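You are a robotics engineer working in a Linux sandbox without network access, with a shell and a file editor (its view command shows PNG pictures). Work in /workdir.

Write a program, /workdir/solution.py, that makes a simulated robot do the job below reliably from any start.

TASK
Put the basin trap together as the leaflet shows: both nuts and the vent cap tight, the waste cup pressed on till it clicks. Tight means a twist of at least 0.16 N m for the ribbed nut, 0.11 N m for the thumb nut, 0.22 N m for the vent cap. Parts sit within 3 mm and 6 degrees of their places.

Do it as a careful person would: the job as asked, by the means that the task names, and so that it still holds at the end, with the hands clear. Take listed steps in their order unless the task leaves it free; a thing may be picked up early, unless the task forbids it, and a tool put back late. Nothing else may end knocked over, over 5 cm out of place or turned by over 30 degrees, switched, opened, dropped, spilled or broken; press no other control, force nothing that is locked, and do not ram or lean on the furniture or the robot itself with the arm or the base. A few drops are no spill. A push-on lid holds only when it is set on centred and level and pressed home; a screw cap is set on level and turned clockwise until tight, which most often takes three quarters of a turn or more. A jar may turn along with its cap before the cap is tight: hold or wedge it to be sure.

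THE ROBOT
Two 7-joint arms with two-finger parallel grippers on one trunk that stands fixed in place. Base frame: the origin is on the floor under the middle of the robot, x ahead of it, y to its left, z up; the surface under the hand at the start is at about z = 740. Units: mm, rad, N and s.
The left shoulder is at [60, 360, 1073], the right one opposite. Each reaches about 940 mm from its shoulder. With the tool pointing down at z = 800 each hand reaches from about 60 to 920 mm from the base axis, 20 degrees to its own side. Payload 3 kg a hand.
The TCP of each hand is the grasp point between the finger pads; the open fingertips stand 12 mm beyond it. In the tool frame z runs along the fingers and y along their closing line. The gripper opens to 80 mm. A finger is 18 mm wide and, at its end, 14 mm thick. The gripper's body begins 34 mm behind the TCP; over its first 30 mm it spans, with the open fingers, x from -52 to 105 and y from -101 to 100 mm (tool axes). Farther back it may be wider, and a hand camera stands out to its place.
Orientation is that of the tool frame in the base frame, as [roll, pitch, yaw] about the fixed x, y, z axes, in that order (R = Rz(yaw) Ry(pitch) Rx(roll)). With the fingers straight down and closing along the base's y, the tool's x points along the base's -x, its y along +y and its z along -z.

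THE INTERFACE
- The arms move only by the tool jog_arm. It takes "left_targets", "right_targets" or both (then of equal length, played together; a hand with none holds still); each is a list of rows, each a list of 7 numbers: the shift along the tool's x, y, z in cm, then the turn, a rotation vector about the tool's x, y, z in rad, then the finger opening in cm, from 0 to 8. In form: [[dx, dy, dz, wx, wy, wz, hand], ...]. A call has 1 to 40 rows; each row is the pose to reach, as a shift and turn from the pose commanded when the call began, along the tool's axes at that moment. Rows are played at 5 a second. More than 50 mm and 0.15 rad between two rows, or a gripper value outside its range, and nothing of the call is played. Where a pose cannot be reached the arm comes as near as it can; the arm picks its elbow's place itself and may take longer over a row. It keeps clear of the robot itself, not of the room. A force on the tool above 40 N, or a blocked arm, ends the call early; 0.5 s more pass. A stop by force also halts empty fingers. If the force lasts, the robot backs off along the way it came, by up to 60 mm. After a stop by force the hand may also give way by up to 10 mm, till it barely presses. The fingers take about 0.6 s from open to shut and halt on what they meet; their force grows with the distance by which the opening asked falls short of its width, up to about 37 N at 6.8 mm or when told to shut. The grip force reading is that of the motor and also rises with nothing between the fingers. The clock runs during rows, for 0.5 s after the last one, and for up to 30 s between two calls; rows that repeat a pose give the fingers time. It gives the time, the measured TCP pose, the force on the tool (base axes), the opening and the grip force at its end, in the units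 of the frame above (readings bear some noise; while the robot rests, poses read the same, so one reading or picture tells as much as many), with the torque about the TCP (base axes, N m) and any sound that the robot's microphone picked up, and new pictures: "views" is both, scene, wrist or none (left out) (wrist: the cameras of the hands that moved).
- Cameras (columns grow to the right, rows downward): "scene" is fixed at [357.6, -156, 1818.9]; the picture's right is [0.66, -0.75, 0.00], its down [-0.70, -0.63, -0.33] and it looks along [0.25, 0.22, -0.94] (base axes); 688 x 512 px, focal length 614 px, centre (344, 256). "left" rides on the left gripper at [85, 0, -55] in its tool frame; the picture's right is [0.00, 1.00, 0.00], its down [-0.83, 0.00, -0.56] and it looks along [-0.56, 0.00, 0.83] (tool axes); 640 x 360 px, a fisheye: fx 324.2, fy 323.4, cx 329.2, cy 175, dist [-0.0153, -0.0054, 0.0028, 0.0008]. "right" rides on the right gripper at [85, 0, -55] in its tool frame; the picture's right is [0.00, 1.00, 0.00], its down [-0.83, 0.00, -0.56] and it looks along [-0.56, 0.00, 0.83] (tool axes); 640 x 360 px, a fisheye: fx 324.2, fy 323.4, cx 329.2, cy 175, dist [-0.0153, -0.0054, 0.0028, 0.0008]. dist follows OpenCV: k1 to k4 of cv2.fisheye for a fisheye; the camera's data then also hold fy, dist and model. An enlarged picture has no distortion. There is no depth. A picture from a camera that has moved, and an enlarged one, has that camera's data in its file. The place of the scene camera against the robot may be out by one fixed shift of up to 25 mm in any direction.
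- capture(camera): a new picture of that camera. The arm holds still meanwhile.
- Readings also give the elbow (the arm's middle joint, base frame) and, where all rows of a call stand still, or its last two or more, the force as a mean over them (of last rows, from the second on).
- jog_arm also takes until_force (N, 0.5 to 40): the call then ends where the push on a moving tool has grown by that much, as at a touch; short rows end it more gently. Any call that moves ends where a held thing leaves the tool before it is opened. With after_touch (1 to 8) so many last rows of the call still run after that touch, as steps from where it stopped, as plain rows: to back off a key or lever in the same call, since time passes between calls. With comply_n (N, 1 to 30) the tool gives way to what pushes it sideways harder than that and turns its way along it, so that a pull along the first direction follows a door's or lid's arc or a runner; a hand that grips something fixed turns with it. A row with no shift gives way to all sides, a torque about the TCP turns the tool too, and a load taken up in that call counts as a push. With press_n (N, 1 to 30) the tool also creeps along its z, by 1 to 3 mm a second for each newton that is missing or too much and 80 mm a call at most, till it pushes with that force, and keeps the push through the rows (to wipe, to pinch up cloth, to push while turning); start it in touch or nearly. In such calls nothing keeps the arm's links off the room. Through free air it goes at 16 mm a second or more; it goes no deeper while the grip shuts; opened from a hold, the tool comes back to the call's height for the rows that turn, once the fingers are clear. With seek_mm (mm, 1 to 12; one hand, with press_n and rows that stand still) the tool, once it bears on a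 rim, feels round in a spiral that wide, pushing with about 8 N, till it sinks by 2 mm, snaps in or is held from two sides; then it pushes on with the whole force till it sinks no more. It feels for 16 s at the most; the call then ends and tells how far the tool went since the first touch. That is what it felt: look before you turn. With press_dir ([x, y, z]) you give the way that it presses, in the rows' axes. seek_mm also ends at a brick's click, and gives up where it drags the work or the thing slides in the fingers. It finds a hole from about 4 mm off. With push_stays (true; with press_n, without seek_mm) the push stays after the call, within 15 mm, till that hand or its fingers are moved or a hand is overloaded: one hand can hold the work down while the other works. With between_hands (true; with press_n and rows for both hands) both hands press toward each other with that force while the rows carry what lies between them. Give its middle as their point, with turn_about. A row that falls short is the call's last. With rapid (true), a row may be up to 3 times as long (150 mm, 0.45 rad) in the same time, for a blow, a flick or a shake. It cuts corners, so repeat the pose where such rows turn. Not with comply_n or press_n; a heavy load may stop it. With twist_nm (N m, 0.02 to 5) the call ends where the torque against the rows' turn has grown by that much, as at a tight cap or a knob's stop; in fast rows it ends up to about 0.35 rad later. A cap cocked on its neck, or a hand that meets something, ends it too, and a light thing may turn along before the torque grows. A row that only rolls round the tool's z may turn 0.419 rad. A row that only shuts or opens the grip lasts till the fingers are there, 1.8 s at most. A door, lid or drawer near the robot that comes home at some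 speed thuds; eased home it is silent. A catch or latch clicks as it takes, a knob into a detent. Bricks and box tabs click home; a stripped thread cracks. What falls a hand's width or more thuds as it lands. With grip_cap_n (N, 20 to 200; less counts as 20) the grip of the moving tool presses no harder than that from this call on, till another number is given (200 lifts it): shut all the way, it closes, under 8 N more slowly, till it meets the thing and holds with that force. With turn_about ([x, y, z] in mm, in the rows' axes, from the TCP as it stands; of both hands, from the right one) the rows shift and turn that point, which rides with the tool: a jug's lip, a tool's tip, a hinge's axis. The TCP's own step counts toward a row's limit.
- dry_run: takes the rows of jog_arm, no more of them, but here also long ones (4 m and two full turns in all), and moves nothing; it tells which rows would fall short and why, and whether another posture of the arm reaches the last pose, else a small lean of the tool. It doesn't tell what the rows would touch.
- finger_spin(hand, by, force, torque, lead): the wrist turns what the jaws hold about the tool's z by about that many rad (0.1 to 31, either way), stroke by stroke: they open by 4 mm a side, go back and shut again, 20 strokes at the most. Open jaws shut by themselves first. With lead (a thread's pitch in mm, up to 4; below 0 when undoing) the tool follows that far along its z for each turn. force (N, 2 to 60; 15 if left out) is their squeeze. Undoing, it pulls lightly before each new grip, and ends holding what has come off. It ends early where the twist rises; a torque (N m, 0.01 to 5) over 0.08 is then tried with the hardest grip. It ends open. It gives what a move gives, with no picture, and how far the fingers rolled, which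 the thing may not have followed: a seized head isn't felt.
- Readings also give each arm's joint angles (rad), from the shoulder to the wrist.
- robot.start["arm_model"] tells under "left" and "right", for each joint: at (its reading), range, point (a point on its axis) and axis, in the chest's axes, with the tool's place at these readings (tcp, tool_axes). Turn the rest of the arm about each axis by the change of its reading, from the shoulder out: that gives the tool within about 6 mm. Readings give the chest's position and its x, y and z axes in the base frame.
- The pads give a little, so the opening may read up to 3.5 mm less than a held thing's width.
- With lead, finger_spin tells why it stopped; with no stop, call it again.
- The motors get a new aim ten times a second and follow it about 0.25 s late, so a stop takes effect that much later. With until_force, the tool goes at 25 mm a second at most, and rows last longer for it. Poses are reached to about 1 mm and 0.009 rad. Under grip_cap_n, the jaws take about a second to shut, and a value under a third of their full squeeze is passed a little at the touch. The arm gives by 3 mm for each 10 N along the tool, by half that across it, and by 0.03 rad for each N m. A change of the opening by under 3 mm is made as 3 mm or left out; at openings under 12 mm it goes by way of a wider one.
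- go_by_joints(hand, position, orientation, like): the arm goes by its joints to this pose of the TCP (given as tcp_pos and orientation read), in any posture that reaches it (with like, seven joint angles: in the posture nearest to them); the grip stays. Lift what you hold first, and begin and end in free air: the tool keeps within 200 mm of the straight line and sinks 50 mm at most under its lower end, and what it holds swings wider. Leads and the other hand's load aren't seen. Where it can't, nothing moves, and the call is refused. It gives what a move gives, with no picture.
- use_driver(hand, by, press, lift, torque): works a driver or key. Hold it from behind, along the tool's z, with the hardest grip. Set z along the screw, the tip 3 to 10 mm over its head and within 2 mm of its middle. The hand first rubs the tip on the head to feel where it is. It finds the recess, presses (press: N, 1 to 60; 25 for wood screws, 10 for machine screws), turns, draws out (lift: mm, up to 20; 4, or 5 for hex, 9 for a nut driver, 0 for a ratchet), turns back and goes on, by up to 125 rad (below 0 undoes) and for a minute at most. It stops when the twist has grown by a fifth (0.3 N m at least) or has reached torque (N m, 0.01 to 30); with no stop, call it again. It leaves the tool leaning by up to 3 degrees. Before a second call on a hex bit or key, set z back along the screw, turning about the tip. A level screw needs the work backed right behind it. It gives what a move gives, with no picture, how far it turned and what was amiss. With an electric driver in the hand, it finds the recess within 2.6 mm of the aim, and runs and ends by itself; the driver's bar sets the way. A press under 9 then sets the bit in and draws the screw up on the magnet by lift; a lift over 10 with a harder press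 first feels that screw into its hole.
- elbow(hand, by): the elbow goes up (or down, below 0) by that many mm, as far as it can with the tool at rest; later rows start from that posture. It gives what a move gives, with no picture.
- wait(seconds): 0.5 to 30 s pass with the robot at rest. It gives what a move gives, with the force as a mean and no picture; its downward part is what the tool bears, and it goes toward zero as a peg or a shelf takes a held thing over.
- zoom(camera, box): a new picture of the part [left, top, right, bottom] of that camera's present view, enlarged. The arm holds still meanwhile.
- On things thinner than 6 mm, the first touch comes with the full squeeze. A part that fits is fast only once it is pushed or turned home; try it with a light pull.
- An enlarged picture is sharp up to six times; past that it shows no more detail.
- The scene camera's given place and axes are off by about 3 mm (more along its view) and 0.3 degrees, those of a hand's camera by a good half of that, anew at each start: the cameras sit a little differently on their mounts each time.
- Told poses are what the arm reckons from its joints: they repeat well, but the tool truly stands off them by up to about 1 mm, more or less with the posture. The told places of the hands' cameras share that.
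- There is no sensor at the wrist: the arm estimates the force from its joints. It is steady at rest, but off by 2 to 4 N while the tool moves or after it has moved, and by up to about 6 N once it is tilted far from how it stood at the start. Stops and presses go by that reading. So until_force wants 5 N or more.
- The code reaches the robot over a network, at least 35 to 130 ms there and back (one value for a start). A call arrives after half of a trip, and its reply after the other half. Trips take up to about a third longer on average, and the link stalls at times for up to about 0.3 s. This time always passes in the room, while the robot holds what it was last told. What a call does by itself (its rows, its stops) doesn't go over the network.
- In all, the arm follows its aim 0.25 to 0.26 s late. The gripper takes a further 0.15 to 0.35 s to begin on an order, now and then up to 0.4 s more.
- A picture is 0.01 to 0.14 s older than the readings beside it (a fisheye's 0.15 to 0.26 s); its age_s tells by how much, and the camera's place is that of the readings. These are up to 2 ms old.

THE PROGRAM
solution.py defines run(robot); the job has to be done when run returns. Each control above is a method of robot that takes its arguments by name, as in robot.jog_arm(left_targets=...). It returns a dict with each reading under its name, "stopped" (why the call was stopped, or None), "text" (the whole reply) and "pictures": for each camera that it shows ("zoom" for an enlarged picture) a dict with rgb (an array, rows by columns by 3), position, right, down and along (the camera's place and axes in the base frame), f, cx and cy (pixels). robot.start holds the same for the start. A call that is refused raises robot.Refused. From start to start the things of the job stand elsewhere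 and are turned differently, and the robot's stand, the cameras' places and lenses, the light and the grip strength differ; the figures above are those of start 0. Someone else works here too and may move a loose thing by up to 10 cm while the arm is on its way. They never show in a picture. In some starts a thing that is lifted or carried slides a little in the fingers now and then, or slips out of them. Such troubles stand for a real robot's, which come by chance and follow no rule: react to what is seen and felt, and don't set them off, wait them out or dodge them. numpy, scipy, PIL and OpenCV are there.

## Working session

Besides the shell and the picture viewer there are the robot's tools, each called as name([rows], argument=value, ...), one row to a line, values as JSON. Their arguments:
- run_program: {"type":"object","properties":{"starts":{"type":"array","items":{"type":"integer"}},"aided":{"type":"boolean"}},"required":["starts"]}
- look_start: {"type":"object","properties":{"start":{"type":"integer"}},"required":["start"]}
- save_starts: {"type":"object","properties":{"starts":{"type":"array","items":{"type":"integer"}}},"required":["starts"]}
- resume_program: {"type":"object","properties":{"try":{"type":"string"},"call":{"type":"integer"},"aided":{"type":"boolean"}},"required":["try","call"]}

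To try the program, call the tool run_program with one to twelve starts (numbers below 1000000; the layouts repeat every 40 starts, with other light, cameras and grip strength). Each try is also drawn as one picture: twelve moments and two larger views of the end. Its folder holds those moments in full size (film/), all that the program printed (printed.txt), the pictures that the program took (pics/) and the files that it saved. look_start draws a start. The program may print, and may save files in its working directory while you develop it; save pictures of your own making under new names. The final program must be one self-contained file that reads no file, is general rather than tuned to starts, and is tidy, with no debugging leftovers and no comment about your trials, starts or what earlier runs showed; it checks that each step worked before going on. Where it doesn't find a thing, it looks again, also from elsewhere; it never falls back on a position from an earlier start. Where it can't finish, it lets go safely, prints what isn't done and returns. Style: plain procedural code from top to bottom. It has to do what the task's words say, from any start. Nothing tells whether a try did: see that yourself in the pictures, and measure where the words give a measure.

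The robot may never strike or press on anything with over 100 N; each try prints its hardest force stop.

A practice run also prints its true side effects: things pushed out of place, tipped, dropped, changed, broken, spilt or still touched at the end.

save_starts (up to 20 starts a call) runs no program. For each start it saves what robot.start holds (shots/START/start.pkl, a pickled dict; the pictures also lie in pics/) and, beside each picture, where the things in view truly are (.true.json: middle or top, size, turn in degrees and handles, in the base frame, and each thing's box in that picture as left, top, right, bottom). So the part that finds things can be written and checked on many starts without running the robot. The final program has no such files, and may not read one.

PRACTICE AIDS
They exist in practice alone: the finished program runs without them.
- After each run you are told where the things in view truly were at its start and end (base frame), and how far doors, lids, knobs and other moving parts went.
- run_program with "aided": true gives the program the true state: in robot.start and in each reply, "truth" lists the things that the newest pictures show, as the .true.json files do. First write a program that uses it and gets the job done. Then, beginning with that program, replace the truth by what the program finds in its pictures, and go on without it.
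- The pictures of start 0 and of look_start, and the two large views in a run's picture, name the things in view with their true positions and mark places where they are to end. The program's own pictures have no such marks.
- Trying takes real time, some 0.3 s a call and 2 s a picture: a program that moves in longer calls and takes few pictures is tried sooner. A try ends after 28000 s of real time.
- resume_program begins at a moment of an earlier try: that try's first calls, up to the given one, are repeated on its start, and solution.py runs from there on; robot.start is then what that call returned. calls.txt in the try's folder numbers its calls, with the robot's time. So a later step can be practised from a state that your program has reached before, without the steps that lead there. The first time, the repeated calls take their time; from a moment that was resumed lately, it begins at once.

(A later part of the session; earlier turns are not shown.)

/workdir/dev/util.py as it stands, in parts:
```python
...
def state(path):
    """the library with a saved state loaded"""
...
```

```bash
cd /workdir; ls runs/053_start407 | head -30; sed -n '1,400p' runs/053_start407/log.txt | grep -n -v 'examine\|raise_elbow' | sed -n '/DROPPED/,$p' | head -60 | cut -c1-220; cat dev/log.py
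```

```text
calls.pkl
calls.txt
film
film.png
fit_001_inlet.jpg
fit_001_inlet.pkl
fit_002_inlet.jpg
fit_002_inlet.pkl
fit_003_inlet.jpg
fit_003_inlet.pkl
fit_004_vent.jpg
fit_004_vent.pkl
fit_005_vent.jpg
fit_005_vent.pkl
fit_006_vent.jpg
fit_006_vent.pkl
fit_007_inlet.jpg
fit_007_inlet.pkl
fit_008_vent.jpg
fit_008_vent.pkl
fit_009_inlet.jpg
fit_009_inlet.pkl
fit_010_seat.jpg
fit_010_seat.pkl
fit_011_seat.jpg
fit_011_seat.pkl
fit_012_seat.jpg
fit_012_seat.pkl
fit_013_seat.jpg
fit_013_seat.pkl
60:[77 t207] DROPPED pipe row 19 of 24
61:[77 t207] == mount pipe
62:[77 t207] == search pipe
63:[78 t209] jog_arm<travel  l [ 540.9 -185.2  964.4] w 79.9 F [-1.2  0.7  2. ]  ['heard: thud, thud']
68:[80 t213] jog_arm<park  l [ 541.1 -185.2  970.3] w 79.9 F [0.6 0.2 1.3]  
69:[81 t220] jog_arm<park  l [ 350.7  430.3 1122.4] w 79.9 F [ 0.  -0.4 -0.6]  
70:[82 t221] go_by_joints<park go_by_joints l [ 350.   429.7 1122.7] w 79.9 F [-0.5  0.9  0.7]  
75:[91 t240]   -> washer[555, -51, 757]0.90 nut[432, 13, 740]0.77 ring[604, 182, 757]0.79 seat[472, -412, 740]0.86 float[467, -539, 740]0.93 cap[643, -345, 740]0.91 cup[383, 124, 740]0.84 gasket[571, 24, 757]0.70 straine
82:[94 t255] jog_arm<park  r [365.8 137.9 834.5] w 79.9 F [ 0.6 -0.2 -2.7]  
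83:[95 t262] jog_arm<park  r [ 349.  -429.3 1122.4] w 79.9 F [ 1.1 -1.3 -1. ]  
94:[98 t278] jog_arm<park  l [ 272.5 -172.3  829.4] w 79.9 F [-0.2 -0.3  1. ]  
95:[99 t285] jog_arm<park  l [ 349.3  429.4 1124. ] w 79.9 F [-0.2  2.   1.9]  
102:[102 t296] jog_arm<park  r [ 639.5 -360.4  894.7] w 79.9 F [ 1.7 -1.5 -1.5]  
103:[103 t302] jog_arm<park  r [ 348.3 -428.3 1122.5] w 79.9 F [ 2.5 -1.  -2.2]  
104:[108 t313] jog_arm<park  l [ 350.1  429.1 1124. ] w 79.9 F [0.3 1.2 1.9]  
105:[120 t336]   -> washer[555, -51, 757]0.83 nut[433, 14, 740]0.80 ring[606, 185, 757]0.81 seat[473, -412, 740]0.89 float[467, -539, 740]0.96 cap[645, -345, 740]0.91 cup[385, 124, 740]0.89 gasket[573, 26, 757]0.62 strai
114:[123 t357] jog_arm<park  r [ 276.9 -763.7  831.5] w 79.9 F [ 0.6 -1.1 -1.6]  
115:[124 t362] jog_arm<park  r [ 348.1 -429.8 1123.7] w 79.9 F [ 1.8 -0.1 -1.5]  
125:[128 t373] !! TROUBLE in search the inlet pipe is not to be seen
126:[128 t373] !! TROUBLE in mount the inlet pipe is not to be seen
127:[128 t373] == mount pipe
128:[128 t373] == search pipe
129:[130 t380] jog_arm<travel  l [ 297.4 -389.3  841.4] w 79.9 F [-1.2 -0.4  2.2]  ['left hand out of reach, approached as far as the arm can: row 2 (row 2: the arm would meet the other arm; short by 7.0 mm and 0.017 rad
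130:[130 t380] !! TROUBLE in search the left hand did not get through: out of reach
131:[130 t380] !! TROUBLE in mount the left hand did not get through: out of reach
132:[130 t380] == mount pipe
133:[130 t380] == search pipe
134:[131 t381] jog_arm<travel  l [ 296.9 -388.2  841.6] w 79.9 F [-0.7 -0.6  2.1]  ['left hand out of reach, approached as far as the arm can: row 1 (row 1: the arm would meet the other arm; short by 9.0 mm and 0.0 rad)'
135:[131 t381] !! TROUBLE in search the left hand did not get through: out of reach
136:[131 t381] !! TROUBLE in mount the left hand did not get through: out of reach
137:[131 t381] == mount pipe
138:[131 t381] == search pipe
139:[132 t382] jog_arm<travel  l [ 296.9 -388.2  841.5] w 79.9 F [-0.7 -0.6  2.2]  ['left hand out of reach, approached as far as the arm can: row 1 (row 1: the arm would meet the other arm; short by 9.0 mm and 0.0 rad)'
140:[132 t382] !! TROUBLE in search the left hand did not get through: out of reach
141:[132 t382] !! TROUBLE in mount the left hand did not get through: out of reach
142:[132 t382] RESULT pipe False mount truth@ 104 [-567.0, 27.0, 16.0] 90 trap [ 541. -230.  740.]
143:[133 t384] jog_arm<travel  l [ 296.9 -388.2  841.5] w 15.5 F [-0.8 -0.6  2.3]  ['left hand out of reach, approached as far as the arm can: row 1 (row 1: the arm would meet the other arm; short by 24.0 mm and 0.035 ra
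144:[133 t384] NOT DROPPED washer
145:[134 t385] jog_arm<travel  l [ 296.9 -388.2  841.5] w 15.5 F [-0.7 -0.6  2.2]  ['left hand out of reach, approached as far as the arm can: row 1 (row 1: the arm would meet the other arm; short by 24.0 mm and 0.035 ra
146:[135 t386] jog_arm<travel  l [ 296.9 -388.2  841.5] w 15.5 F [-0.7 -0.7  2.2]  ['left hand out of reach, approached as far as the arm can: row 1 (row 1: the arm would meet the other arm; short by 24.0 mm and 0.035 ra
147:[136 t388] jog_arm<travel  l [ 296.9 -388.2  841.5] w 15.5 F [-0.7 -0.6  2.2]  ['left hand out of reach, approached as far as the arm can: row 1 (row 1: the arm would meet the other arm; short by 24.0 mm and 0.035 ra
148:[136 t388] RESULT washer False recover truth@ 136 [555.0, -51.0, 761.0] 0 trap [ 541. -230.  740.]
149:[137 t389] jog_arm<travel  l [ 296.9 -388.2  841.5] w 65.9 F [-0.8 -0.6  2.1]  ['left hand out of reach, approached as far as the arm can: row 1 (row 1: the arm would meet the other arm; short by 24.0 mm and 0.035 ra
150:[137 t389] NOT DROPPED nut
151:[138 t390] jog_arm<travel  l [ 296.9 -388.2  841.5] w 65.9 F [-0.6 -0.6  2.3]  ['left hand out of reach, approached as far as the arm can: row 1 (row 1: the arm would meet the other arm; short by 24.0 mm and 0.035 ra
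152:[139 t391] jog_arm<travel  l [ 296.9 -388.2  841.5] w 65.9 F [-0.7 -0.7  2.1]  ['left hand out of reach, approached as far as the arm can: row 1 (row 1: the arm would meet the other arm; short by 24.0 mm and 0.035 ra
153:[140 t393] jog_arm<travel  l [ 296.9 -388.2  841.5] w 65.9 F [-0.7 -0.6  2.2]  ['left hand out of reach, approached as far as the arm can: row 1 (row 1: the arm would meet the other arm; short by 24.0 mm and 0.035 ra
154:[140 t393] RESULT nut False recover truth@ 140 [431.0, 13.0, 753.0] 0 trap [ 541. -230.  740.]
155:[141 t394] jog_arm<park  l [ 297.7 -388.5  849.1] w 65.9 F [-0.4  1.1  1.3]  
156:[142 t395] jog_arm<park  l [ 297.5 -388.8  849.3] w 65.9 F [-1.1  1.4  1. ]  ['left hand out of reach, approached as far as the arm can: row 1 (row 1: the arm would meet the other arm; short by 25.0 mm and 0.052 rad)
157:[142 t395] NOT DROPPED ring
158:[143 t396] jog_arm<park  l [ 297.5 -388.8  849.2] w 65.9 F [-1.2  1.3  1.1]  ['left hand out of reach, approached as far as the arm can: row 1 (row 1: the arm would meet the other arm; short by 8.0 mm and 0.0 rad)']
159:[144 t398] jog_arm<park  l [ 297.5 -388.8  849.2] w 65.9 F [-1.2  1.2  0.9]  ['left hand out of reach, approached as far as the arm can: row 1 (row 1: the arm would meet the other arm; short by 8.0 mm and 0.0 rad)']
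160:[145 t399] jog_arm<park  l [ 297.5 -388.8  849.2] w 65.9 F [-1.1  1.2  1. ]  ['left hand out of reach, approached as far as the arm can: row 1 (row 1: the arm would meet the other arm; short by 8.0 mm and 0.0 rad)']
161:[145 t399] RESULT ring False recover truth@ 145 [604.0, 184.0, 759.0] 0 trap [ 541. -230.  740.]
162:[146 t400] jog_arm<park  l [ 297.5 -388.8  849.2] w 65.9 F [-1.1  1.2  1.1]  ['left hand out of reach, approached as far as the arm can: row 1 (row 1: the arm would meet the other arm; short by 8.0 mm and 0.0 rad)']
163:[146 t400] NOT DROPPED seat
164:[147 t401] jog_arm<park  l [ 297.5 -388.8  849.2] w 65.9 F [-1.2  1.3  1. ]  ['left hand out of reach, approached as far as the arm can: row 1 (row 1: the arm would meet the other arm; short by 8.0 mm and 0.0 rad)']
165:[148 t402] jog_arm<park  l [ 297.5 -388.8  849.2] w 65.9 F [-1.   1.2  1.1]  ['left hand out of reach, approached as far as the arm can: row 1 (row 1: the arm would meet the other arm; short by 8.0 mm and 0.0 rad)']
166:[149 t403] jog_arm<park  l [ 297.5 -388.8  849.2] w 65.9 F [-1.1  1.2  1. ]  ['left hand out of reach, approached as far as the arm can: row 1 (row 1: the arm would meet the other arm; short by 8.0 mm and 0.0 rad)']


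# ---- development only
import pickle as _pk, time as _tm, sys as _sys, traceback as _tb
np.set_printoptions(suppress=True,linewidth=250,precision=2)
_N={'inlet pipe':'pipe','blue washer':'washer','red ring':'ring','valve seat':'seat','valve float':'float','black gasket':'gasket','strainer':'strainer','drain cover':'cover','ribbed nut':'nut','vent cap':'cap','waste cup':'cup','thumb nut':'thumb'}
_calls=open('calls.pkl','wb'); _said=set(); _T={}; _c=[0,0,0.0]; _f=open('log.txt','w')
def _log(*a): print('[%d t%.0f]'%(_c[0],_c[2]),*a,file=_f); _f.flush()
def _who():
    fr=_sys._getframe(2); n=[]
    while fr and len(n)<2:
        x=fr.f_code.co_name
        if x not in('follow','move','pass_over','close_up','measure','call','<lambda>','fit_part','wrapped','<listcomp>','<genexpr>'): n.append(x)
        fr=fr.f_back
    return '<'.join(n)
class _Spy:
    def __init__(s,r): s.r=r; s.start=r.start; s.Refused=r.Refused
    def __getattr__(s,name):
        fn=getattr(s.r,name)
        def call(**k):
            try: r=fn(**k)
            except s.r.Refused as e: _log(name,'REFUSED',e); raise
            _c[0]+=1; _c[2]=r.get('time_s',_c[2])
            for t in r.get('truth',[]) or []:
                if t['name'] in _N:
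                    n=_N[t['name']]; old=_T.get(n); _T[n]=(_c[0],t)
                    if old and n in MOUNTED and n in THREADS and t['yaw']!=old[1]['yaw']: _log('YAW',n,old[1]['yaw'],'->',t['yaw'])
            if name in('zoom','capture'): return r
            _pk.dump((_c[0],name,_who(),k,{a:b for a,b in r.items() if a not in('pictures','truth','text')}),_calls); _calls.flush()
            h=k.get('hand') or ('left' if 'left_targets' in k else 'right')
            extra=[l[:160] for l in r['text'].split('\n') if not l.startswith(('left_','right_','chest','time_s','stops so far','left joints','right joints','truth'))]
            extra=['TOUCH' if 'changed by as much' in e else e for e in extra if not e.startswith('stops so far') and not('leant' in e and e in _said)]; _said.update(extra)
            opts={a:b for a,b in k.items() if a in('until_force','by','lead','torque','press_n')}
            if extra or opts or name!='jog_arm' or 'travel' not in _who():
                _log(_who(),name if name!='jog_arm' else '',h[0],np.array(r[h+'_tcp_pos']),'w',r[h+'_width'],'F',np.array(r[h+'_ft_force']),opts or '',extra or '')
            return r
        return call
def overlay(pic,name,foot,axis,above=-12,stack=(),text=''):
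    im=pic['rgb'].copy(); Fm=swing(UP,axis)
    if 'hidden' in pic: im[pic['hidden']>0]=im[pic['hidden']>0]//2+np.uint8([60,0,0])
    P,T,W=visible_edges(name,(pic['position']-foot)@Fm,above,stack)
    for (u,v),w in zip(project(pic,foot+P@Fm.T),W):
        if abs(u)<5000 and abs(v)<5000: cv2.circle(im,(int(round(u)),int(round(v))),2,(255,0,255) if w==1 else (0,255,255),-1)
    cv2.putText(im,text,(5,30),0,1,(255,255,0),2)
    return im
_fit=fit_part
def fit_part(picture,name,foot,axis=UP,sideways=6.0,depth=4.0,tilt=0.0,above=-12,stack=()):
    out=_fit(picture,name,foot,axis,sideways,depth,tilt,above,stack); f,a,q,sup=out; _c[1]+=1; who=_who().split('<')[0]
    k=dict(depth=depth,tilt=tilt,above=above,stack=stack)
    cv2.imwrite('fit_%03d_%s.jpg'%(_c[1],name),overlay(picture,name,f,a,above,stack,'%d %s %s %.2f'%(_c[1],name,who,q))[...,::-1],[1,80])
    p={x:y for x,y in picture.items() if x!='edges'}; p['rgb']=cv2.imencode('.jpg',p['rgb'],[1,97,cv2.IMWRITE_JPEG_SAMPLING_FACTOR,cv2.IMWRITE_JPEG_SAMPLING_FACTOR_444])[1]; p['hidden']=cv2.imencode('.png',p['hidden'])[1]
    h=min(ARMS,key=lambda h:np.linalg.norm(ARMS[h]['at']-picture['position'])); R=ARMS[h]['axes']
    tr=_T.get(name); tr=tr[1] if tr and tr[0]==_c[0] else None
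    _pk.dump(dict(pic=p,name=name,foot=foot,axis=axis,sideways=sideways,k=k,out=tuple(out),who=who,tint=ARMS[h].get('table tint'),true=tr),open('fit_%03d_%s.pkl'%(_c[1],name),'wb'))
    col=''
    if name in STEPS and 'table tint' in ARMS[h] and 'inlet' in PARTS: col='col %.2f'%colour_share(picture,ARMS[h]['table tint'],name,out)
    _log('  FIT',_c[1],who,name,f,'d(tool)',np.round((f-foot)@R,1),'tilt',np.round(np.degrees(a@R)[:2],1),'up %.0f'%np.degrees(tilt_of(a)),'share %.2f sup %.0f'%(q,sup),col,' true %s tilt %s'%(tr['centre'],tr['tilt']) if tr else '')
    return out
_as_view=as_view; _v=[0]
def as_view(picture,at,axes,width):
    _v[0]+=1; p=dict(picture,rgb=cv2.imencode('.png',picture['rgb'])[1]); _pk.dump((p,at,axes,width),open('view_%03d.pkl'%_v[0],'wb'))
    cv2.imwrite('view_%03d.jpg'%_v[0],picture['rgb'][...,::-1]); return _as_view(picture,at,axes,width)
def _state(): return _pk.dumps(dict(ARMS=ARMS,FIXTURES=FIXTURES,PARTS=PARTS,LAST_SEEN=LAST_SEEN,MOUNTED=MOUNTED,BARE=np.packbits(BARE)))
def _wrap(name,after=None):
    fn=globals()[name]
    def wrapped(*a,**k):
        tag=' '.join(x for x in a if isinstance(x,str))
        if name not in('clear_away','find_parts','make_handy'): _log('==',name,tag)
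        if name in('mount','screw_thumb_nut','bring'): open('state_%d.pkl'%_c[0],'wb').write(_state())
        try: r=fn(*a,**k)
        except Trouble as t: _log('!! TROUBLE in',name,t); raise
        if after: _log('  ->',after(r,*a))
        return r
    globals()[name]=wrapped
_wrap('mount'); _wrap('make_handy'); _wrap('bring',lambda r,*a:r); _wrap('search',lambda r,robot,n:PARTS[n]); _wrap('in_place',lambda r,*a:bool(r)); _wrap('clear_away'); _wrap('screw_thumb_nut')
_wrap('calibrate',lambda r,robot,h:ARMS[h]['lens_shift'])
_wrap('survey',lambda r,*a:{n:(p[0][:2].round().tolist(),round(float(p[1]),2)) for n,p in FIXTURES.items()})
_wrap('find_parts',lambda r,*a:' '.join('%s%s%.2f%s'%(n,v[0].round().astype(int).tolist(),v[2],'' if v[1][2]>.99 else ' axis %s'%v[1]) for n,v in r.items()))
_run=run
def run(robot):
    t=_tm.time()
    try: _run(_Spy(robot))
    except Exception: _log(_tb.format_exc()); raise
    _log('END mounted',len(MOUNTED),'real %.0f s cpu %.0f s'%(_tm.time()-t,_tm.process_time()))
```

```bash
cd /workdir; seg(){ awk "/DROPPED $2/{f=1} f{print} /RESULT $2/{if(f)exit}" runs/053_start$1/log.txt | grep -v 'examine\|raise_elbow\|<park\|  -> [a-z]*\[' | cut -c1-${3:-175}; }; echo 404 gasket; seg 404 gasket; echo 404 strainer; seg 404 strainer
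```

```text
404 gasket
[917 t2605] DROPPED gasket row 4 of 20
[917 t2605] == mount gasket
[917 t2605] == search gasket
[927 t2625]   -> (array([709.07, 182.29, 745.13]), array([-0.15, -0.11,  0.98]))
[929 t2636]   FIT 446 aim_at gasket [709.03 182.84 744.81] d(tool) [0.5 0.2 0.4] tilt [ 0.2 -0.1] up 11 share 0.99 sup 81 col 0.84  true [709.0, 184.0, 748.0] tilt 11
[930 t2638] jog_arm<take  l [727.4 192.7 776.2] w 22.0 F [-1.4 -3.1  0.2]  
[931 t2639] jog_arm<take  l [727.3 192.7 767.7] w 22.0 F [-2.2 -2.4 -0.7] {'until_force': 5} ['TOUCH']
[932 t2641] jog_arm<take  l [727.3 192.7 767.7] w 22.0 F [-2.2 -2.5 -0.5]  
[933 t2642] jog_arm<take  l [726.9 192.8 793.5] w 22.0 F [-2.2 -1.6 -0.2]  
[933 t2642] !! TROUBLE in mount the black gasket is not where it should be
[933 t2642] == mount gasket
[933 t2642] == search gasket
[942 t2661]   -> (array([708.84, 182.96, 745.12]), array([-0.15, -0.11,  0.98]))
[944 t2672]   FIT 455 aim_at gasket [709.03 183.07 744.91] d(tool) [-0.   0.2  0.2] tilt [-0.1 -0.2] up 11 share 0.99 sup 81 col 0.89  true [709.0, 184.0, 748.0] tilt 11
[945 t2673] jog_arm<take  l [726.9 193.9 775.9] w 22.0 F [-1.8 -2.2  0. ]  
[946 t2675] jog_arm<take  l [727.2 193.5 767.7] w 22.0 F [-2.  -1.6  0.3] {'until_force': 5} ['TOUCH']
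[947 t2676] jog_arm<take  l [727.3 193.5 767.7] w 22.0 F [-2.1 -1.4  0.3]  
[948 t2678] jog_arm<take  l [726.8 193.9 794.5] w 22.0 F [-2.1 -1.7 -0.9]  
[948 t2678] !! TROUBLE in mount the black gasket is not where it should be
[948 t2678] == mount gasket
[948 t2678] == search gasket
[957 t2697]   -> (array([709.03, 182.62, 745.12]), array([-0.15, -0.11,  0.98]))
[959 t2708]   FIT 464 aim_at gasket [709.21 182.82 745.16] d(tool) [0.1 0.3 0. ] tilt [-0.1  0.2] up 11 share 0.99 sup 82 col 0.85  true [709.0, 184.0, 748.0] tilt 11
[960 t2710] jog_arm<take  l [727.7 193.3 775.6] w 22.0 F [-1.1 -1.6  0.2]  
[961 t2711] jog_arm<take  l [727.8 193.3 767.8] w 22.0 F [-1.7 -2.1  0.1] {'until_force': 5} ['TOUCH']
[962 t2712] jog_arm<take  l [727.9 193.2 767.8] w 22.0 F [-1.6 -2.3 -0.2]  
[963 t2714] jog_arm<take  l [727.3 193.1 793.6] w 22.0 F [-0.9 -1.7 -2.2]  
[963 t2714] !! TROUBLE in mount the black gasket is not where it should be
[963 t2714] == mount gasket
[963 t2714] == search gasket
[972 t2733]   -> (array([709.27, 182.58, 745.12]), array([-0.15, -0.11,  0.98]))
[974 t2744]   FIT 473 aim_at gasket [709.11 183.19 745.24] d(tool) [ 0.6  0.2 -0.1] tilt [ 0.1 -0.1] up 11 share 0.98 sup 80 col 0.85  true [709.0, 184.0, 748.0] tilt 11
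[975 t2746] jog_arm<take  l [728.  193.7 775.9] w 22.0 F [-1.2 -1.4 -0.5]  
[976 t2747] jog_arm<take  l [728.4 193.9 767.6] w 22.0 F [-1.4 -2.8  0. ] {'until_force': 5} ['TOUCH']
[977 t2748] jog_arm<take  l [728.6 193.9 767.6] w 22.0 F [-1.5 -2.9  0.2]  
[978 t2750] jog_arm<take  l [727.1 192.7 794. ] w 22.0 F [-1.5 -1.2 -0.8]  
[978 t2750] !! TROUBLE in mount the black gasket is not where it should be
[978 t2750] RESULT gasket False mount truth@ 978 [709.0, 184.0, 748.0] 11 trap [689. -31. 740.]
404 strainer
[985 t2762] DROPPED strainer row 5 of 22
[985 t2762] == search strainer
[994 t2780]   -> (array([687.8 , 233.77, 745.69]), array([-0.19, -0.06,  0.98]))
[994 t2780] == bring strainer
[994 t2780]   -> False
[994 t2780] == search strainer
[1003 t2813]   -> (array([687.61, 233.9 , 745.68]), array([-0.19, -0.07,  0.98]))
[1003 t2813] == bring strainer
[1003 t2813]   -> False
[1003 t2813] == search strainer
[1012 t2841]   -> (array([687.54, 233.74, 745.66]), array([-0.19, -0.07,  0.98]))
[1012 t2841] == bring strainer
[1012 t2841]   -> False
[1012 t2841] RESULT strainer False recover truth@ 1012 [687.0, 235.0, 751.0] 12 trap [689. -31. 740.]
```

```bash
cd /workdir; cat dev/util.py | head -70; ls runs/053_start404/state_*; python3 - <<'E'
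import cv2,numpy as np,glob
fs=['runs/053_start404/fit_446_gasket.jpg']+sorted(glob.glob('runs/053_start404/fit_4[789]*_strainer.jpg'))[-1:]
for r,n in (('406','washer'),('401','washer'),('400','ring'),('417','ring')):
    L=[l for l in open(f'runs/053_start{r}/log.txt') if 'FIT' in l and f' {n} ' in l and ('aim_at' in l or 'examine' in l)]
    k=int(L[-1].split('FIT')[1].split()[0]); fs.append(f'runs/053_start{r}/fit_{k:03d}_{n}.jpg')
print(fs)
ims=[cv2.resize(cv2.imread(f),(420,420)) for f in fs]
cv2.imwrite('pics/m.png',np.vstack([np.hstack(ims[:3]),np.hstack(ims[3:6])]))
E
```

```text
import json, numpy as np, glob, os
from PIL import Image
def load(path):
    path=path.replace('.png','').replace('.json','')
    d=json.load(open(path+'.json'))
    d={k:(np.array(v) if isinstance(v,list) else v) for k,v in d.items()}
    d['rgb']=np.array(Image.open(path+'.png').convert('RGB'))
    return d
def montage(ims,out,cols,size=None):
    import cv2
    if size: ims=[cv2.resize(i,(size,int(i.shape[0]*size/i.shape[1])),interpolation=cv2.INTER_AREA) for i in ims]
    h=max(i.shape[0] for i in ims); w=max(i.shape[1] for i in ims)
    S=np.zeros((h*((len(ims)+cols-1)//cols),w*min(cols,len(ims)),3),np.uint8)
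    for k,i in enumerate(ims): S[(k//cols)*h:(k//cols)*h+i.shape[0],(k%cols)*w:(k%cols)*w+i.shape[1]]=i if i.ndim==3 else i[...,None]
    Image.fromarray(S).save(out)
def lib(upto='99'):
    ns={}
    for f in sorted(glob.glob('/workdir/src/*.py')):
        if os.path.basename(f)[:2]<=upto: exec(compile(open(f).read(),f,'exec'),ns)
    return ns
def sdata(i):
    import pickle, cv2
    d=pickle.load(open('/workdir/data/survey_%d.pkl'%i,'rb'))
    for p in d['pics']: p['rgb']=cv2.imdecode(p['rgb'],1)
    return d
NAMES={'inlet pipe':'pipe','blue washer':'washer','red ring':'ring','valve seat':'seat','valve float':'float','black gasket':'gasket','strainer':'strainer','drain cover':'cover','ribbed nut':'nut','vent cap':'cap','waste cup':'cup','thumb nut':'thumb','ribbed board':'board','leaflet':'leaflet'}
def state(path):
    """the library with a saved state loaded"""
    import pickle, types
    L=lib(); s=pickle.load(open(glob.glob('/workdir/runs/'+path)[0],'rb'))
    for h in L['ARMS']: L['ARMS'][h].update(s['ARMS'][h])
    for k in ('FIXTURES','PARTS','LAST_SEEN'): L[k].update(s[k])
    L['MOUNTED'].extend(s['MOUNTED']); B=L['BARE']; B[:]=np.unpackbits(s['BARE'])[:B.size].reshape(B.shape)>0
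    np.set_printoptions(suppress=True,precision=2,linewidth=200)
    return L
runs/053_start404/state_1003.pkl
runs/053_start404/state_1012.pkl
runs/053_start404/state_1022.pkl
runs/053_start404/state_1049.pkl
runs/053_start404/state_1076.pkl
runs/053_start404/state_1110.pkl
runs/053_start404/state_1146.pkl
runs/053_start404/state_1181.pkl
runs/053_start404/state_119.pkl
runs/053_start404/state_137.pkl
runs/053_start404/state_188.pkl
runs/053_start404/state_200.pkl
runs/053_start404/state_226.pkl
runs/053_start404/state_271.pkl
runs/053_start404/state_315.pkl
runs/053_start404/state_326.pkl
runs/053_start404/state_348.pkl
runs/053_start404/state_394.pkl
runs/053_start404/state_421.pkl
runs/053_start404/state_442.pkl
runs/053_start404/state_460.pkl
runs/053_start404/state_482.pkl
runs/053_start404/state_522.pkl
runs/053_start404/state_540.pkl
runs/053_start404/state_565.pkl
runs/053_start404/state_613.pkl
runs/053_start404/state_632.pkl
runs/053_start404/state_64.pkl
runs/053_start404/state_644.pkl
runs/053_start404/state_656.pkl
runs/053_start404/state_668.pkl
runs/053_start404/state_680.pkl
runs/053_start404/state_693.pkl
runs/053_start404/state_706.pkl
runs/053_start404/state_709.pkl
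runs/053_start404/state_718.pkl
runs/053_start404/state_730.pkl
runs/053_start404/state_743.pkl
runs/053_start404/state_756.pkl
runs/053_start404/state_768.pkl
runs/053_start404/state_781.pkl
runs/053_start404/state_793.pkl
runs/053_start404/state_796.pkl
runs/053_start404/state_805.pkl
runs/053_start404/state_817.pkl
runs/053_start404/state_82.pkl
runs/053_start404/state_829.pkl
runs/053_start404/state_842.pkl
runs/053_start404/state_854.pkl
runs/053_start404/state_866.pkl
runs/053_start404/state_917.pkl
runs/053_start404/state_933.pkl
runs/053_start404/state_948.pkl
runs/053_start404/state_963.pkl
runs/053_start404/state_985.pkl
runs/053_start404/state_994.pkl
['runs/053_start404/fit_446_gasket.jpg', 'runs/053_start404/fit_486_strainer.jpg', 'runs/053_start406/fit_123_washer.jpg', 'runs/053_start401/fit_126_washer.jpg', 'runs/053_start400/fit_144_ring.jpg', 'runs/053_start417/fit_171_ring.jpg']
```

View /workdir/pics/m.png

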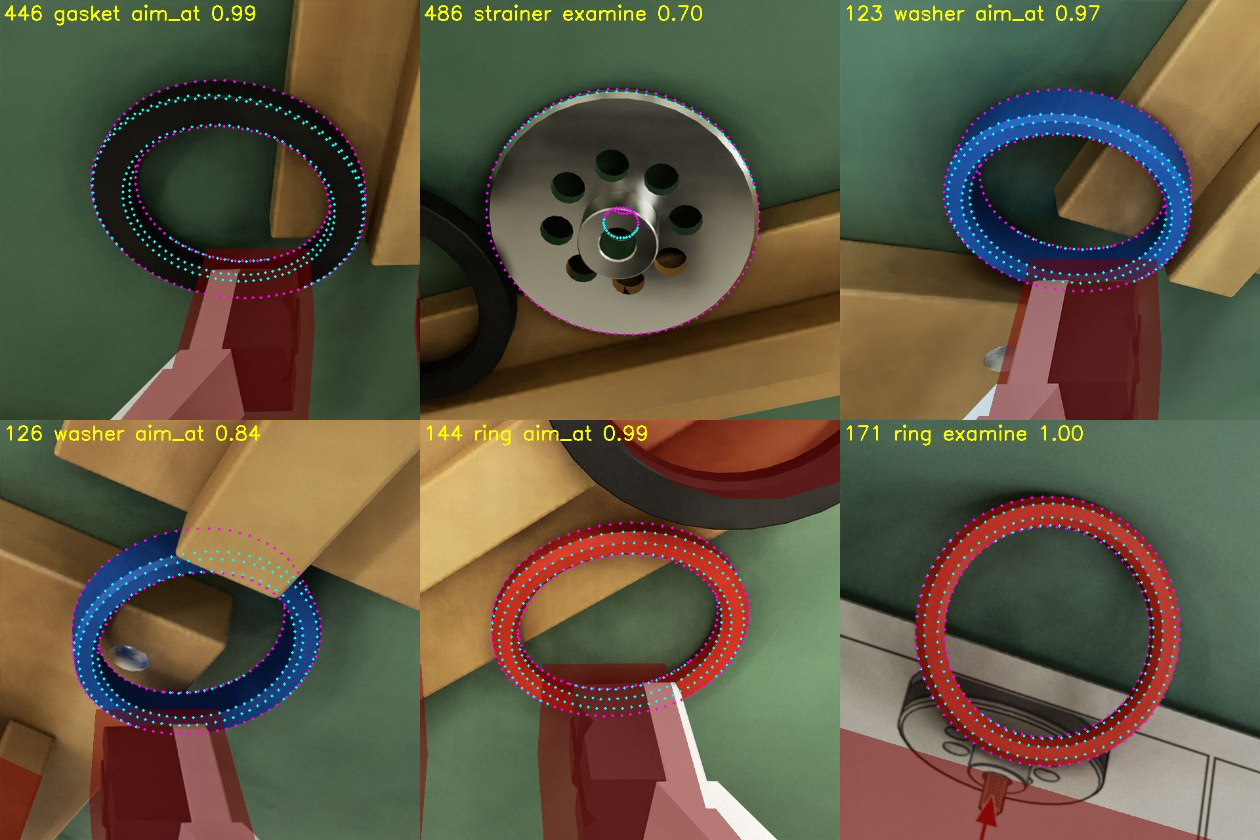

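```bash
cd /workdir; cat > dev/seg.sh <<'E'
#!/bin/bash
# dev/seg.sh RUN PART [lines] : harness log from the drop to the result
awk "/DROPPED $2/{f=1} f{print} /RESULT $2/{if(f)exit}" /workdir/runs/$1/log.txt | grep -v 'FIT.*examine\|raise_elbow\|<park\|  -> [a-z]*\[\|== mount\|== search\|TROUBLE in search' | sed 's/jog_arm<//; s/array//g; s/F \[[^]]*\]//; s/d(tool).*up /up /' | cut -c1-150 | head -${3:-14}
E
chmod +x dev/seg.sh; for a in "400 pipe 16" "400 ring 30" "401 strainer 8" "401 thumb" "405 float" "413 float" "413 gasket 12" "413 strainer 12" "413 thumb"; do set -- $a; echo "#### $1 $2"; dev/seg.sh 053_start$1 $2 $3; done
```

```text
#### 400 pipe
[87 t231] DROPPED pipe row 2 of 13
[103 t281]   -> (([524.68,  69.54, 756.13]), ([-0.71, -0.71, -0.  ]))
[103 t281] == bring pipe
[107 t317]   FIT 31 aim_at pipe [524.98  70.52 753.99] up 95 col 0.91  true [495.0, 39.0, 755.0] tilt 90
[108 t319] take  r [481.8  24.5 790.3] w 73.1   
[109 t322] take  r [481.6  23.9 758.7] w 73.1  {'until_force': 8} 
[110 t323] take  r [482.   23.8 758.8] w 30.6   
[111 t325] take  r [481.1  24.7 784. ] w 30.6   
[114 t329] put_down  r [522.2  75.7 777.5] w 30.6  {'until_force': 6} ['TOUCH']
[115 t331] let_go  r [522.2  75.8 777.5] w 43.6   
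[116 t333] let_go  r [522.7  75.6 820.4] w 43.6   
[116 t333]   -> True
[128 t363]   -> (([569.92, 110.63, 756.01]), ([-0.8, -0.6, -0. ]))
[128 t363] == bring pipe
[134 t390]   FIT 42 aim_at pipe [570.3  111.57 754.72] up 96 col 0.96  true [536.0, 84.0, 756.0] tilt 90
[135 t392] take  r [521.1  73.6 790.7] w 54.5   
#### 400 ring
[314 t848] DROPPED ring row 8 of 25
[324 t867]   -> (([706.89, 276.82, 758.24]), ([-0.5 ,  0.65,  0.58]))
[324 t867] == bring ring
[327 t884]   FIT 123 aim_at ring [707.41 277.28 757.62] up 52 col 0.92  true [706.0, 277.0, 760.0] tilt 55
[328 t885] take  l [715.8 270.1 800.8] w 20.9   
[329 t887] take  l [716.5 269.7 782.7] w 20.9  {'until_force': 5} 
[330 t888] take  l [716.5 270.1 788.1] w 20.9   
[331 t890] take  l [716.6 270.1 787.9] w 0.0   
[332 t892] take  l [716.5 270.  787.9] w 21.1   
[333 t893] take  l [717.3 269.6 813.2] w 21.1   
[333 t893] !! TROUBLE in bring the red ring is not where it should be
[342 t911]   -> (([694.44, 272.47, 755.16]), ([-0.6 ,  0.33,  0.73]))
[342 t911] == bring ring
[344 t930]   FIT 134 aim_at ring [693.78 272.19 754.68] up 60 col 0.88  true [693.0, 272.0, 757.0] tilt 43
[345 t932] take  l [702.  258.5 794.7] w 21.1   
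[346 t933] take  l [703.  258.6 777.9] w 21.1  {'until_force': 5} 
[347 t935] take  l [702.3 258.9 781. ] w 21.1   
[348 t936] take  l [702.4 259.2 781.9] w 5.2   
[349 t938] take  l [702.2 258.9 806.7] w 5.2   
[351 t944] put_down  l [522.1 306.8 759.9] w 5.2  {'until_force': 6} ['TOUCH']
[352 t946] loosen  l [522.1 306.8 759.9] w 8.3   
[353 t947] loosen  l [522.1 307.  759.9] w 8.5  {'until_force': 6} ['TOUCH']
[354 t949] let_go  l [522.1 306.8 760. ] w 17.4   
[355 t950] let_go  l [522.3 306.5 784.2] w 17.3   
[355 t950]   -> True
[357 t952]   FIT 135 aim_at ring [508.66 287.39 742.9 ] up -50 col 0.54  true [510.0, 290.0, 749.0] tilt 17
[366 t972]   -> (([509.75, 291.04, 746.42]), ([ 0.27, -0.1 ,  0.96]))
[368 t979]   FIT 144 aim_at ring [509.71 291.28 745.92] up 69 col 0.95  true [510.0, 290.0, 749.0] tilt 17
[369 t981] take  l [495.5 279.7 776.2] w 20.8   
[370 t983] take  l [496.1 279.5 763.9] w 20.8  {'until_force': 5} ['TOUCH']
#### 401 strainer
[556 t1461] DROPPED strainer row 4 of 20
[565 t1480]   -> (([587.25, 156.51, 745.3 ]), ([-0.19,  0.01,  0.98]))
[565 t1480] == bring strainer
[565 t1480]   -> False
[574 t1512]   -> (([587.36, 156.7 , 745.29]), ([-0.19,  0.01,  0.98]))
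[574 t1512] == bring strainer
[574 t1512]   -> False
[583 t1538]   -> (([587.28, 156.74, 745.32]), ([-0.19,  0.01,  0.98]))
#### 401 thumb
[593 t1575] DROPPED thumb row 11 of 16
[674 t1799] RESULT thumb False recover truth@ 517 [472.0, -73.0, 746.0] 0 trap [590. -80. 740.]
#### 405 float
[450 t1251] DROPPED float row 8 of 14
[525 t1430] RESULT float False recover truth@ 284 [699.0, 91.0, 756.0] 0 trap [592. 119. 740.]
#### 413 float
[413 t1178] DROPPED float row 13 of 23
[414 t1180] travel  r [739.8 -75.1 950.8] w 80.0   ['heard: thud, thud']
[445 t1266] !! TROUBLE in mount the valve float is not to be seen
[477 t1358] !! TROUBLE in mount the valve float is not to be seen
[511 t1453] !! TROUBLE in mount the valve float is not to be seen
[543 t1546] !! TROUBLE in mount the valve float is not to be seen
[543 t1546] RESULT float False mount truth@ 321 [599.0, -440.0, 756.0] 0 trap [739. -30. 740.]
#### 413 gasket
[657 t1845] DROPPED gasket row 7 of 18
[670 t1882]   -> (([768.79, 125.01, 745.35]), ([-0.17, -0.08,  0.98]))
[674 t1895]   FIT 233 aim_at gasket [768.39 124.96 744.77] up 81 col 0.89 
[675 t1897] take  l [785.7 136.2 776.1] w 24.6   
[676 t1899] take  l [785.5 136.7 766.2] w 24.6  {'until_force': 5} ['TOUCH']
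[677 t1900] take  l [785.6 136.7 766.2] w 24.6   
[678 t1902] take  l [785.7 135.8 792.2] w 24.6   
[687 t1920]   -> (([769.2 , 125.03, 745.35]), ([-0.17, -0.08,  0.98]))
[690 t1933]   FIT 242 aim_at gasket [769.22 125.09 744.87] up 83 col 0.90 
[691 t1934] take  l [787.2 136.2 776.4] w 21.9   
[692 t1936] take  l [787.1 136.2 766.6] w 21.9  {'until_force': 5} ['TOUCH']
[693 t1937] take  l [787.2 136.5 766.8] w 21.9   
#### 413 strainer
[718 t1992] DROPPED strainer row 11 of 20
[729 t2026]   -> (([723.86, 113.85, 751.  ]), ([ 0.,  0., -1.]))
[729 t2026] == bring strainer
[732 t2037]   FIT 257 aim_at strainer [723.47 113.74 750.35] up 31 col 0.74 
[733 t2039] take  l [723.5 113.9 780.1] w 80.0   
[734 t2040] take  l [723.6 114.  765.9] w 80.0  {'until_force': 8} 
[735 t2042] take  l [724.2 114.3 766. ] w 0.0   
[736 t2044] take  l [724.1 114.3 765.9] w 78.7   
[737 t2045] take  l [723.5 114.2 790.7] w 78.7   
[737 t2045] !! TROUBLE in bring the strainer is not where it should be
[746 t2065]   -> (([723.79, 113.46, 751.08]), ([ 0.  , -0.01, -1.  ]))
[746 t2065] == bring strainer
#### 413 thumb
[779 t2137] DROPPED thumb row 12 of 18
[861 t2358] RESULT thumb False recover truth@ 321 [573.0, 80.0, 746.0] 0 trap [739. -30. 740.]
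```

```bash
cd /workdir; dev/seg.sh 053_start400 pipe 80 | grep -v 'let_go\|take ' | tail -n +8 | head -24; echo; dev/seg.sh 053_start400 washer 24; grep -h 'survey\|trap.*board' runs/053_start400/log.txt | cut -c1-200 | head -3; sed -n 1,200p runs/053_start400/log.txt | grep -n 'put_down\|push_leaflet\|shove' | cut -c1-140
```

```text
[128 t363] == bring pipe
[134 t390]   FIT 42 aim_at pipe [570.3  111.57 754.72] up 96 col 0.96  true [536.0, 84.0, 756.0] tilt 90
[138 t396] !! TROUBLE in bring the inlet pipe is not where it should be
[138 t396] !! TROUBLE in mount the inlet pipe is not where it should be
[148 t423]   -> (([570.01, 110.64, 756.02]), ([-0.8, -0.6, -0. ]))
[148 t423] == bring pipe
[153 t450]   FIT 53 aim_at pipe [570.35 111.45 754.65] up 97 col 0.96  true [536.0, 84.0, 756.0] tilt 90
[157 t456] !! TROUBLE in bring the inlet pipe is not where it should be
[157 t456] !! TROUBLE in mount the inlet pipe is not where it should be
[168 t484]   -> (([570.06, 110.71, 756.08]), ([-0.8, -0.6, -0. ]))
[168 t484] == bring pipe
[174 t511]   FIT 64 aim_at pipe [570.4  111.38 754.56] up 92 col 0.96  true [536.0, 84.0, 756.0] tilt 90
[178 t517] !! TROUBLE in bring the inlet pipe is not where it should be
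[178 t517] !! TROUBLE in mount the inlet pipe is not where it should be
[188 t545]   -> (([570.  , 110.58, 756.03]), ([-0.8, -0.6, -0. ]))
[188 t545] == bring pipe
[193 t570]   FIT 75 aim_at pipe [570.27 111.47 754.76] up 96 col 0.96  true [536.0, 84.0, 756.0] tilt 90
[197 t576] !! TROUBLE in bring the inlet pipe is not where it should be
[197 t576] !! TROUBLE in mount the inlet pipe is not where it should be
[197 t576] RESULT pipe False mount truth@ 197 [536.0, 84.0, 756.0] 90 trap [690.  71. 740.]

[207 t599] DROPPED washer row 0 of 15
[216 t618]   -> (([619.17, 245.29, 751.66]), ([ 0.34, -0.16,  0.93]))
[218 t626]   FIT 85 aim_at washer [619.34 245.63 751.37] up 64 col 0.95  true [621.0, 244.0, 756.0] tilt 22
[219 t628] take  l [610.1 235.1 785.2] w 20.0   
[220 t630] take  l [610.2 234.7 766.3] w 20.2  {'until_force': 5} ['TOUCH']
[221 t631] take  l [608.6 235.4 767.5] w 20.0   
[222 t632] take  l [608.7 235.1 767.5] w 5.6   
[223 t634] take  l [609.  235.3 793.6] w 5.6   
[224 t636] recover  l [608.5 235.5 833.6] w 5.6   
[225 t636]   FIT 86 check_load washer [619.24 246.74 817.46] up 41 col 0.92  true [620.0, 245.0, 822.0] tilt 22
[225 t636] RESULT washer True recover truth@ 225 [620.0, 245.0, 822.0] 22 trap [690.  71. 740.]
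[0 t0] == survey 
[20 t50]   -> {'trap': ([690.0, 71.0], 0.0), 'board': ([657.0, 368.0], -0.45), 'leaflet': ([966.0, 5.0], 0.14)}
41:[63 t175] jog_arm<put_down  l [508.6  -8.6 777.7] w 10.4 F [-0.6 -0.3  1.3] {'until_force': 6} ['TOUCH']
52:[76 t212] jog_arm<put_down  l [570.6 169.6 759.5] w 23.5 F [-0.1 -0.1  0.3] {'until_force': 6} ['TOUCH']
97:[114 t329] jog_arm<put_down  r [522.2  75.7 777.5] w 30.6 F [-1.4 -1.7  0.5] {'until_force': 6} ['TOUCH']
```

```bash
cd /workdir; grep '^\[13[5-8] \|^\[15[4-7] ' runs/053_start400/log.txt | grep take | cut -c1-200; python3 - <<'E'
import sys; sys.path.insert(0,'dev')
import util, numpy as np, cv2, glob
L=util.state('053_start400/state_128.pkl')
print({k:(v[0].round().tolist(),v[1].round(2).tolist()) for k,v in L['PARTS'].items() if k in('pipe','thumb','float','nut','seat')})
ims=[cv2.resize(cv2.imread('runs/053_start400/fit_042_pipe.jpg'),(420,420))]
vs=sorted(glob.glob('runs/053_start400/view_*.jpg'))
print(len(vs))
import re
for f in ('fit_123_ring','fit_134_ring'): ims.append(cv2.resize(cv2.imread(f'runs/053_start400/{f}.jpg'),(420,420)))
cv2.imwrite('pics/m.png',np.hstack(ims))
E
```

```text
[135 t392] jog_arm<take  r [521.1  73.6 790.7] w 54.5 F [-0.2 -0.9 -0.3]  
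[136 t393] jog_arm<take  r [521.4  74.1 778.3] w 54.5 F [-0.3 -1.8  0. ] {'until_force': 8} ['TOUCH']
[137 t394] jog_arm<take  r [521.4  74.1 778.2] w 54.5 F [-0.2 -1.6  0.6]  
[138 t396] jog_arm<take  r [521.   72.1 802. ] w 54.5 F [-1.8 -0.5  1. ]  
[154 t452] jog_arm<take  r [520.7  72.5 790.8] w 54.5 F [-0.4 -1.1  0.2]  
[155 t453] jog_arm<take  r [521.2  73.  778.1] w 54.5 F [-1.1 -1.   2. ] {'until_force': 8} ['TOUCH']
[156 t455] jog_arm<take  r [521.1  72.9 778.1] w 54.5 F [-1.5 -1.   2.5]  
[157 t456] jog_arm<take  r [520.4  72.5 801.6] w 54.5 F [ 0.3 -1.2  0.2]  
{'nut': ([498.0, -221.0, 740.0], [0.0, 0.0, 1.0]), 'seat': ([570.0, -46.0, 740.0], [0.0, 0.0, 1.0]), 'float': ([511.0, -10.0, 740.0], [0.0, 0.0, 1.0]), 'thumb': ([570.0, 170.0, 740.0], [0.0, 0.0, 1.0]), 'pipe': ([570.0, 111.0, 756.0], [-0.8, -0.6, -0.0])}
120
```

View /workdir/pics/m.png

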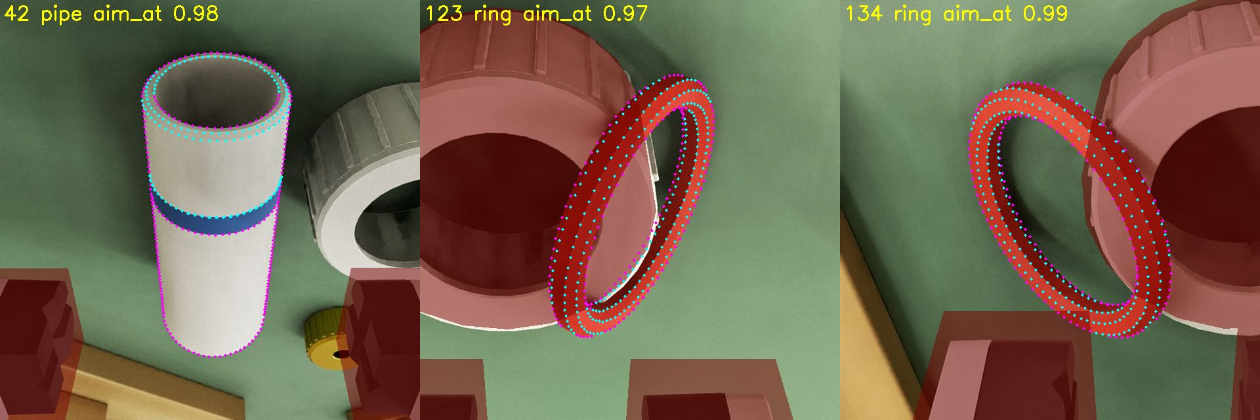

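```bash
cd /workdir; grep -h '^\[[0-9]* t[0-9]*\]   -> [a-z]*\[' runs/053_start400/log.txt | head -12 | grep -o '^\[[0-9]* \|nut\[[^]]*\][0-9.]*\|cap\[[^]]*\][0-9.]*\|pipe\[[^]]*\][0-9.]*\|cup\[[^]]*\][0-9.]*' | tr '\n' ' ' | sed 's/ \[\([0-9]*\)  /\n\1 /g'; echo; python3 - <<'E'
import re,glob,collections
# how often does a re-look assign a known part to a place that is not its own?
import pickle,sys
sys.path.insert(0,'dev')
for d in sorted(glob.glob('/workdir/runs/053_start*')):
    last={}; jumps=collections.Counter()
    for l in open(d+'/log.txt'):
        if re.match(r'\[\d+ t\d+\]   -> [a-z]+\[',l):
            for n,x,y in re.findall(r'([a-z]+)\[(-?\d+), (-?\d+),',l):
                p=(int(x),int(y))
                if n in last and abs(p[0]-last[n][0])+abs(p[1]-last[n][1])>30: jumps[n]+=1
                last[n]=p
    print(d[-3:],{k:v for k,v in jumps.items() if v>2})
E
```

```text
[20  pipe[586, 35, 740]0.63 nut[513, 89, 740]0.56 cap[495, -217, 740]0.69 cup[809, 485, 740]0.73
28 [39 
101 nut[497, -221, 740]0.53 cap[497, -216, 740]0.96 cup[809, 489, 740]0.78
126 nut[498, -221, 740]0.68 cap[497, -215, 740]0.97
146 nut[498, -221, 740]0.68 cap[497, -215, 740]0.97
166 nut[498, -221, 740]0.68 cap[497, -216, 740]0.97
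186 nut[498, -221, 740]0.68 cap[497, -215, 740]0.97
214 pipe[502, -191, 740]0.37 nut[502, 123, 740]0.53 cap[499, -215, 740]0.94 cup[809, 487, 740]0.79
238 nut[501, -222, 740]0.54 cap[498, -214, 740]0.97
254 pipe[503, -194, 740]0.58 nut[562, 120, 740]0.57 cap[497, -214, 740]0.94 cup[809, 489, 740]0.77
276 pipe[546, 351, 740]0.33 nut[500, -227, 740]0.52 cap[499, -210, 740]0.87 cup[810, 485, 740]0.74 
400 {'nut': 6, 'thumb': 3, 'pipe': 13, 'strainer': 11, 'cap': 4}
401 {'seat': 3, 'nut': 3, 'float': 3, 'cap': 3}
402 {'cap': 4, 'strainer': 10}
404 {'float': 4}
405 {'pipe': 4, 'seat': 3, 'cap': 3, 'cup': 5, 'cover': 5}
406 {'cover': 3, 'nut': 3}
407 {}
408 {'float': 3, 'cup': 3, 'strainer': 7}
411 {'cap': 3}
413 {'cap': 3, 'cover': 3}
414 {'nut': 3, 'cover': 4}
417 {'strainer': 4, 'seat': 3}
```

```bash
cd /workdir; for a in "411 washer 30" "411 float 10" "411 thumb 6" "417 ring 6" "417 thumb 8" "406 float 5" "402 cup 30"; do set -- $a; echo "#### $1 $2"; dev/seg.sh 053_start$1 $2 200 | grep -v 'take \|let_go\|loosen\|  -> True' | head -$3 | cut -c1-130; done
```

```text
#### 411 washer
[154 t407] DROPPED washer row 4 of 16
[187 t510] !! TROUBLE in mount the blue washer is not to be seen
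[219 t621] !! TROUBLE in mount the blue washer is not to be seen
[252 t734] !! TROUBLE in mount the blue washer is not to be seen
[285 t842] !! TROUBLE in mount the blue washer is not to be seen
[285 t842] RESULT washer False mount truth@ 285 [114.0, 481.0, 744.0] 180 trap [590.  71. 740.]
#### 411 float
[416 t1142] DROPPED float row 9 of 23
[428 t1175]   -> (([579.82, -50.04, 740.  ]), ([0., 0., 1.]))
[428 t1175] == bring float
[428 t1175]   -> False
[439 t1219]   -> (([579.97, -50.17, 740.  ]), ([0., 0., 1.]))
[439 t1219] == bring float
[439 t1219]   -> False
[451 t1267]   -> (([579.75, -50.3 , 740.  ]), ([0., 0., 1.]))
[451 t1267] == bring float
[451 t1267]   -> False
#### 411 thumb
[638 t1722] DROPPED thumb row 4 of 23
[741 t2008] RESULT thumb False recover truth@ 741 [544.0, -136.0, 769.0] 0 trap [590.  71. 740.]
#### 417 ring
[214 t640] DROPPED ring row 16 of 27
[231 t702]   -> (([720.23, -88.49, 750.74]), ([-0.48, -0.09,  0.87]))
[231 t702] == bring ring
[231 t702]   -> False
[231 t702] !! TROUBLE in mount no hand gets at the red ring
[240 t729]   -> (([720.47, -88.52, 750.73]), ([-0.48, -0.09,  0.87]))
#### 417 thumb
[566 t1499] DROPPED thumb row 4 of 19
[575 t1517]   -> (([ 723.07, -130.96,  752.  ]), ([ 0.,  0., -1.]))
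[575 t1517] == bring thumb
[575 t1517]   -> False
[584 t1544]   -> (([ 723.08, -131.35,  752.04]), ([-0.,  0., -1.]))
[584 t1544] == bring thumb
[584 t1544]   -> False
[593 t1569]   -> (([ 723.09, -131.09,  752.06]), ([-0., -0., -1.]))
#### 406 float
[496 t1302] DROPPED float row 10 of 16
[508 t1344]   -> (([762.28,  29.38, 747.93]), ([ 0.28, -0.96,  0.  ]))
[508 t1344] == bring float
[508 t1344]   -> False
[520 t1394]   -> (([762.42,  28.98, 747.93]), ([ 0.28, -0.96,  0.  ]))
#### 402 cup
[623 t1748] DROPPED cup row 5 of 15
[625 t1753] travel  l [ 351.2   13.4 1100. ] w 79.6   ['heard: thud, thud']
[659 t1864] !! TROUBLE in mount the waste cup is not to be seen
[695 t1988] !! TROUBLE in mount the waste cup is not to be seen
[734 t2114] !! TROUBLE in mount the waste cup is not to be seen
[772 t2237] !! TROUBLE in mount the waste cup is not to be seen
[772 t2237] RESULT cup False mount truth@ 772 [299.0, 348.0, 25.0] 133 trap [541. -30. 740.]
```

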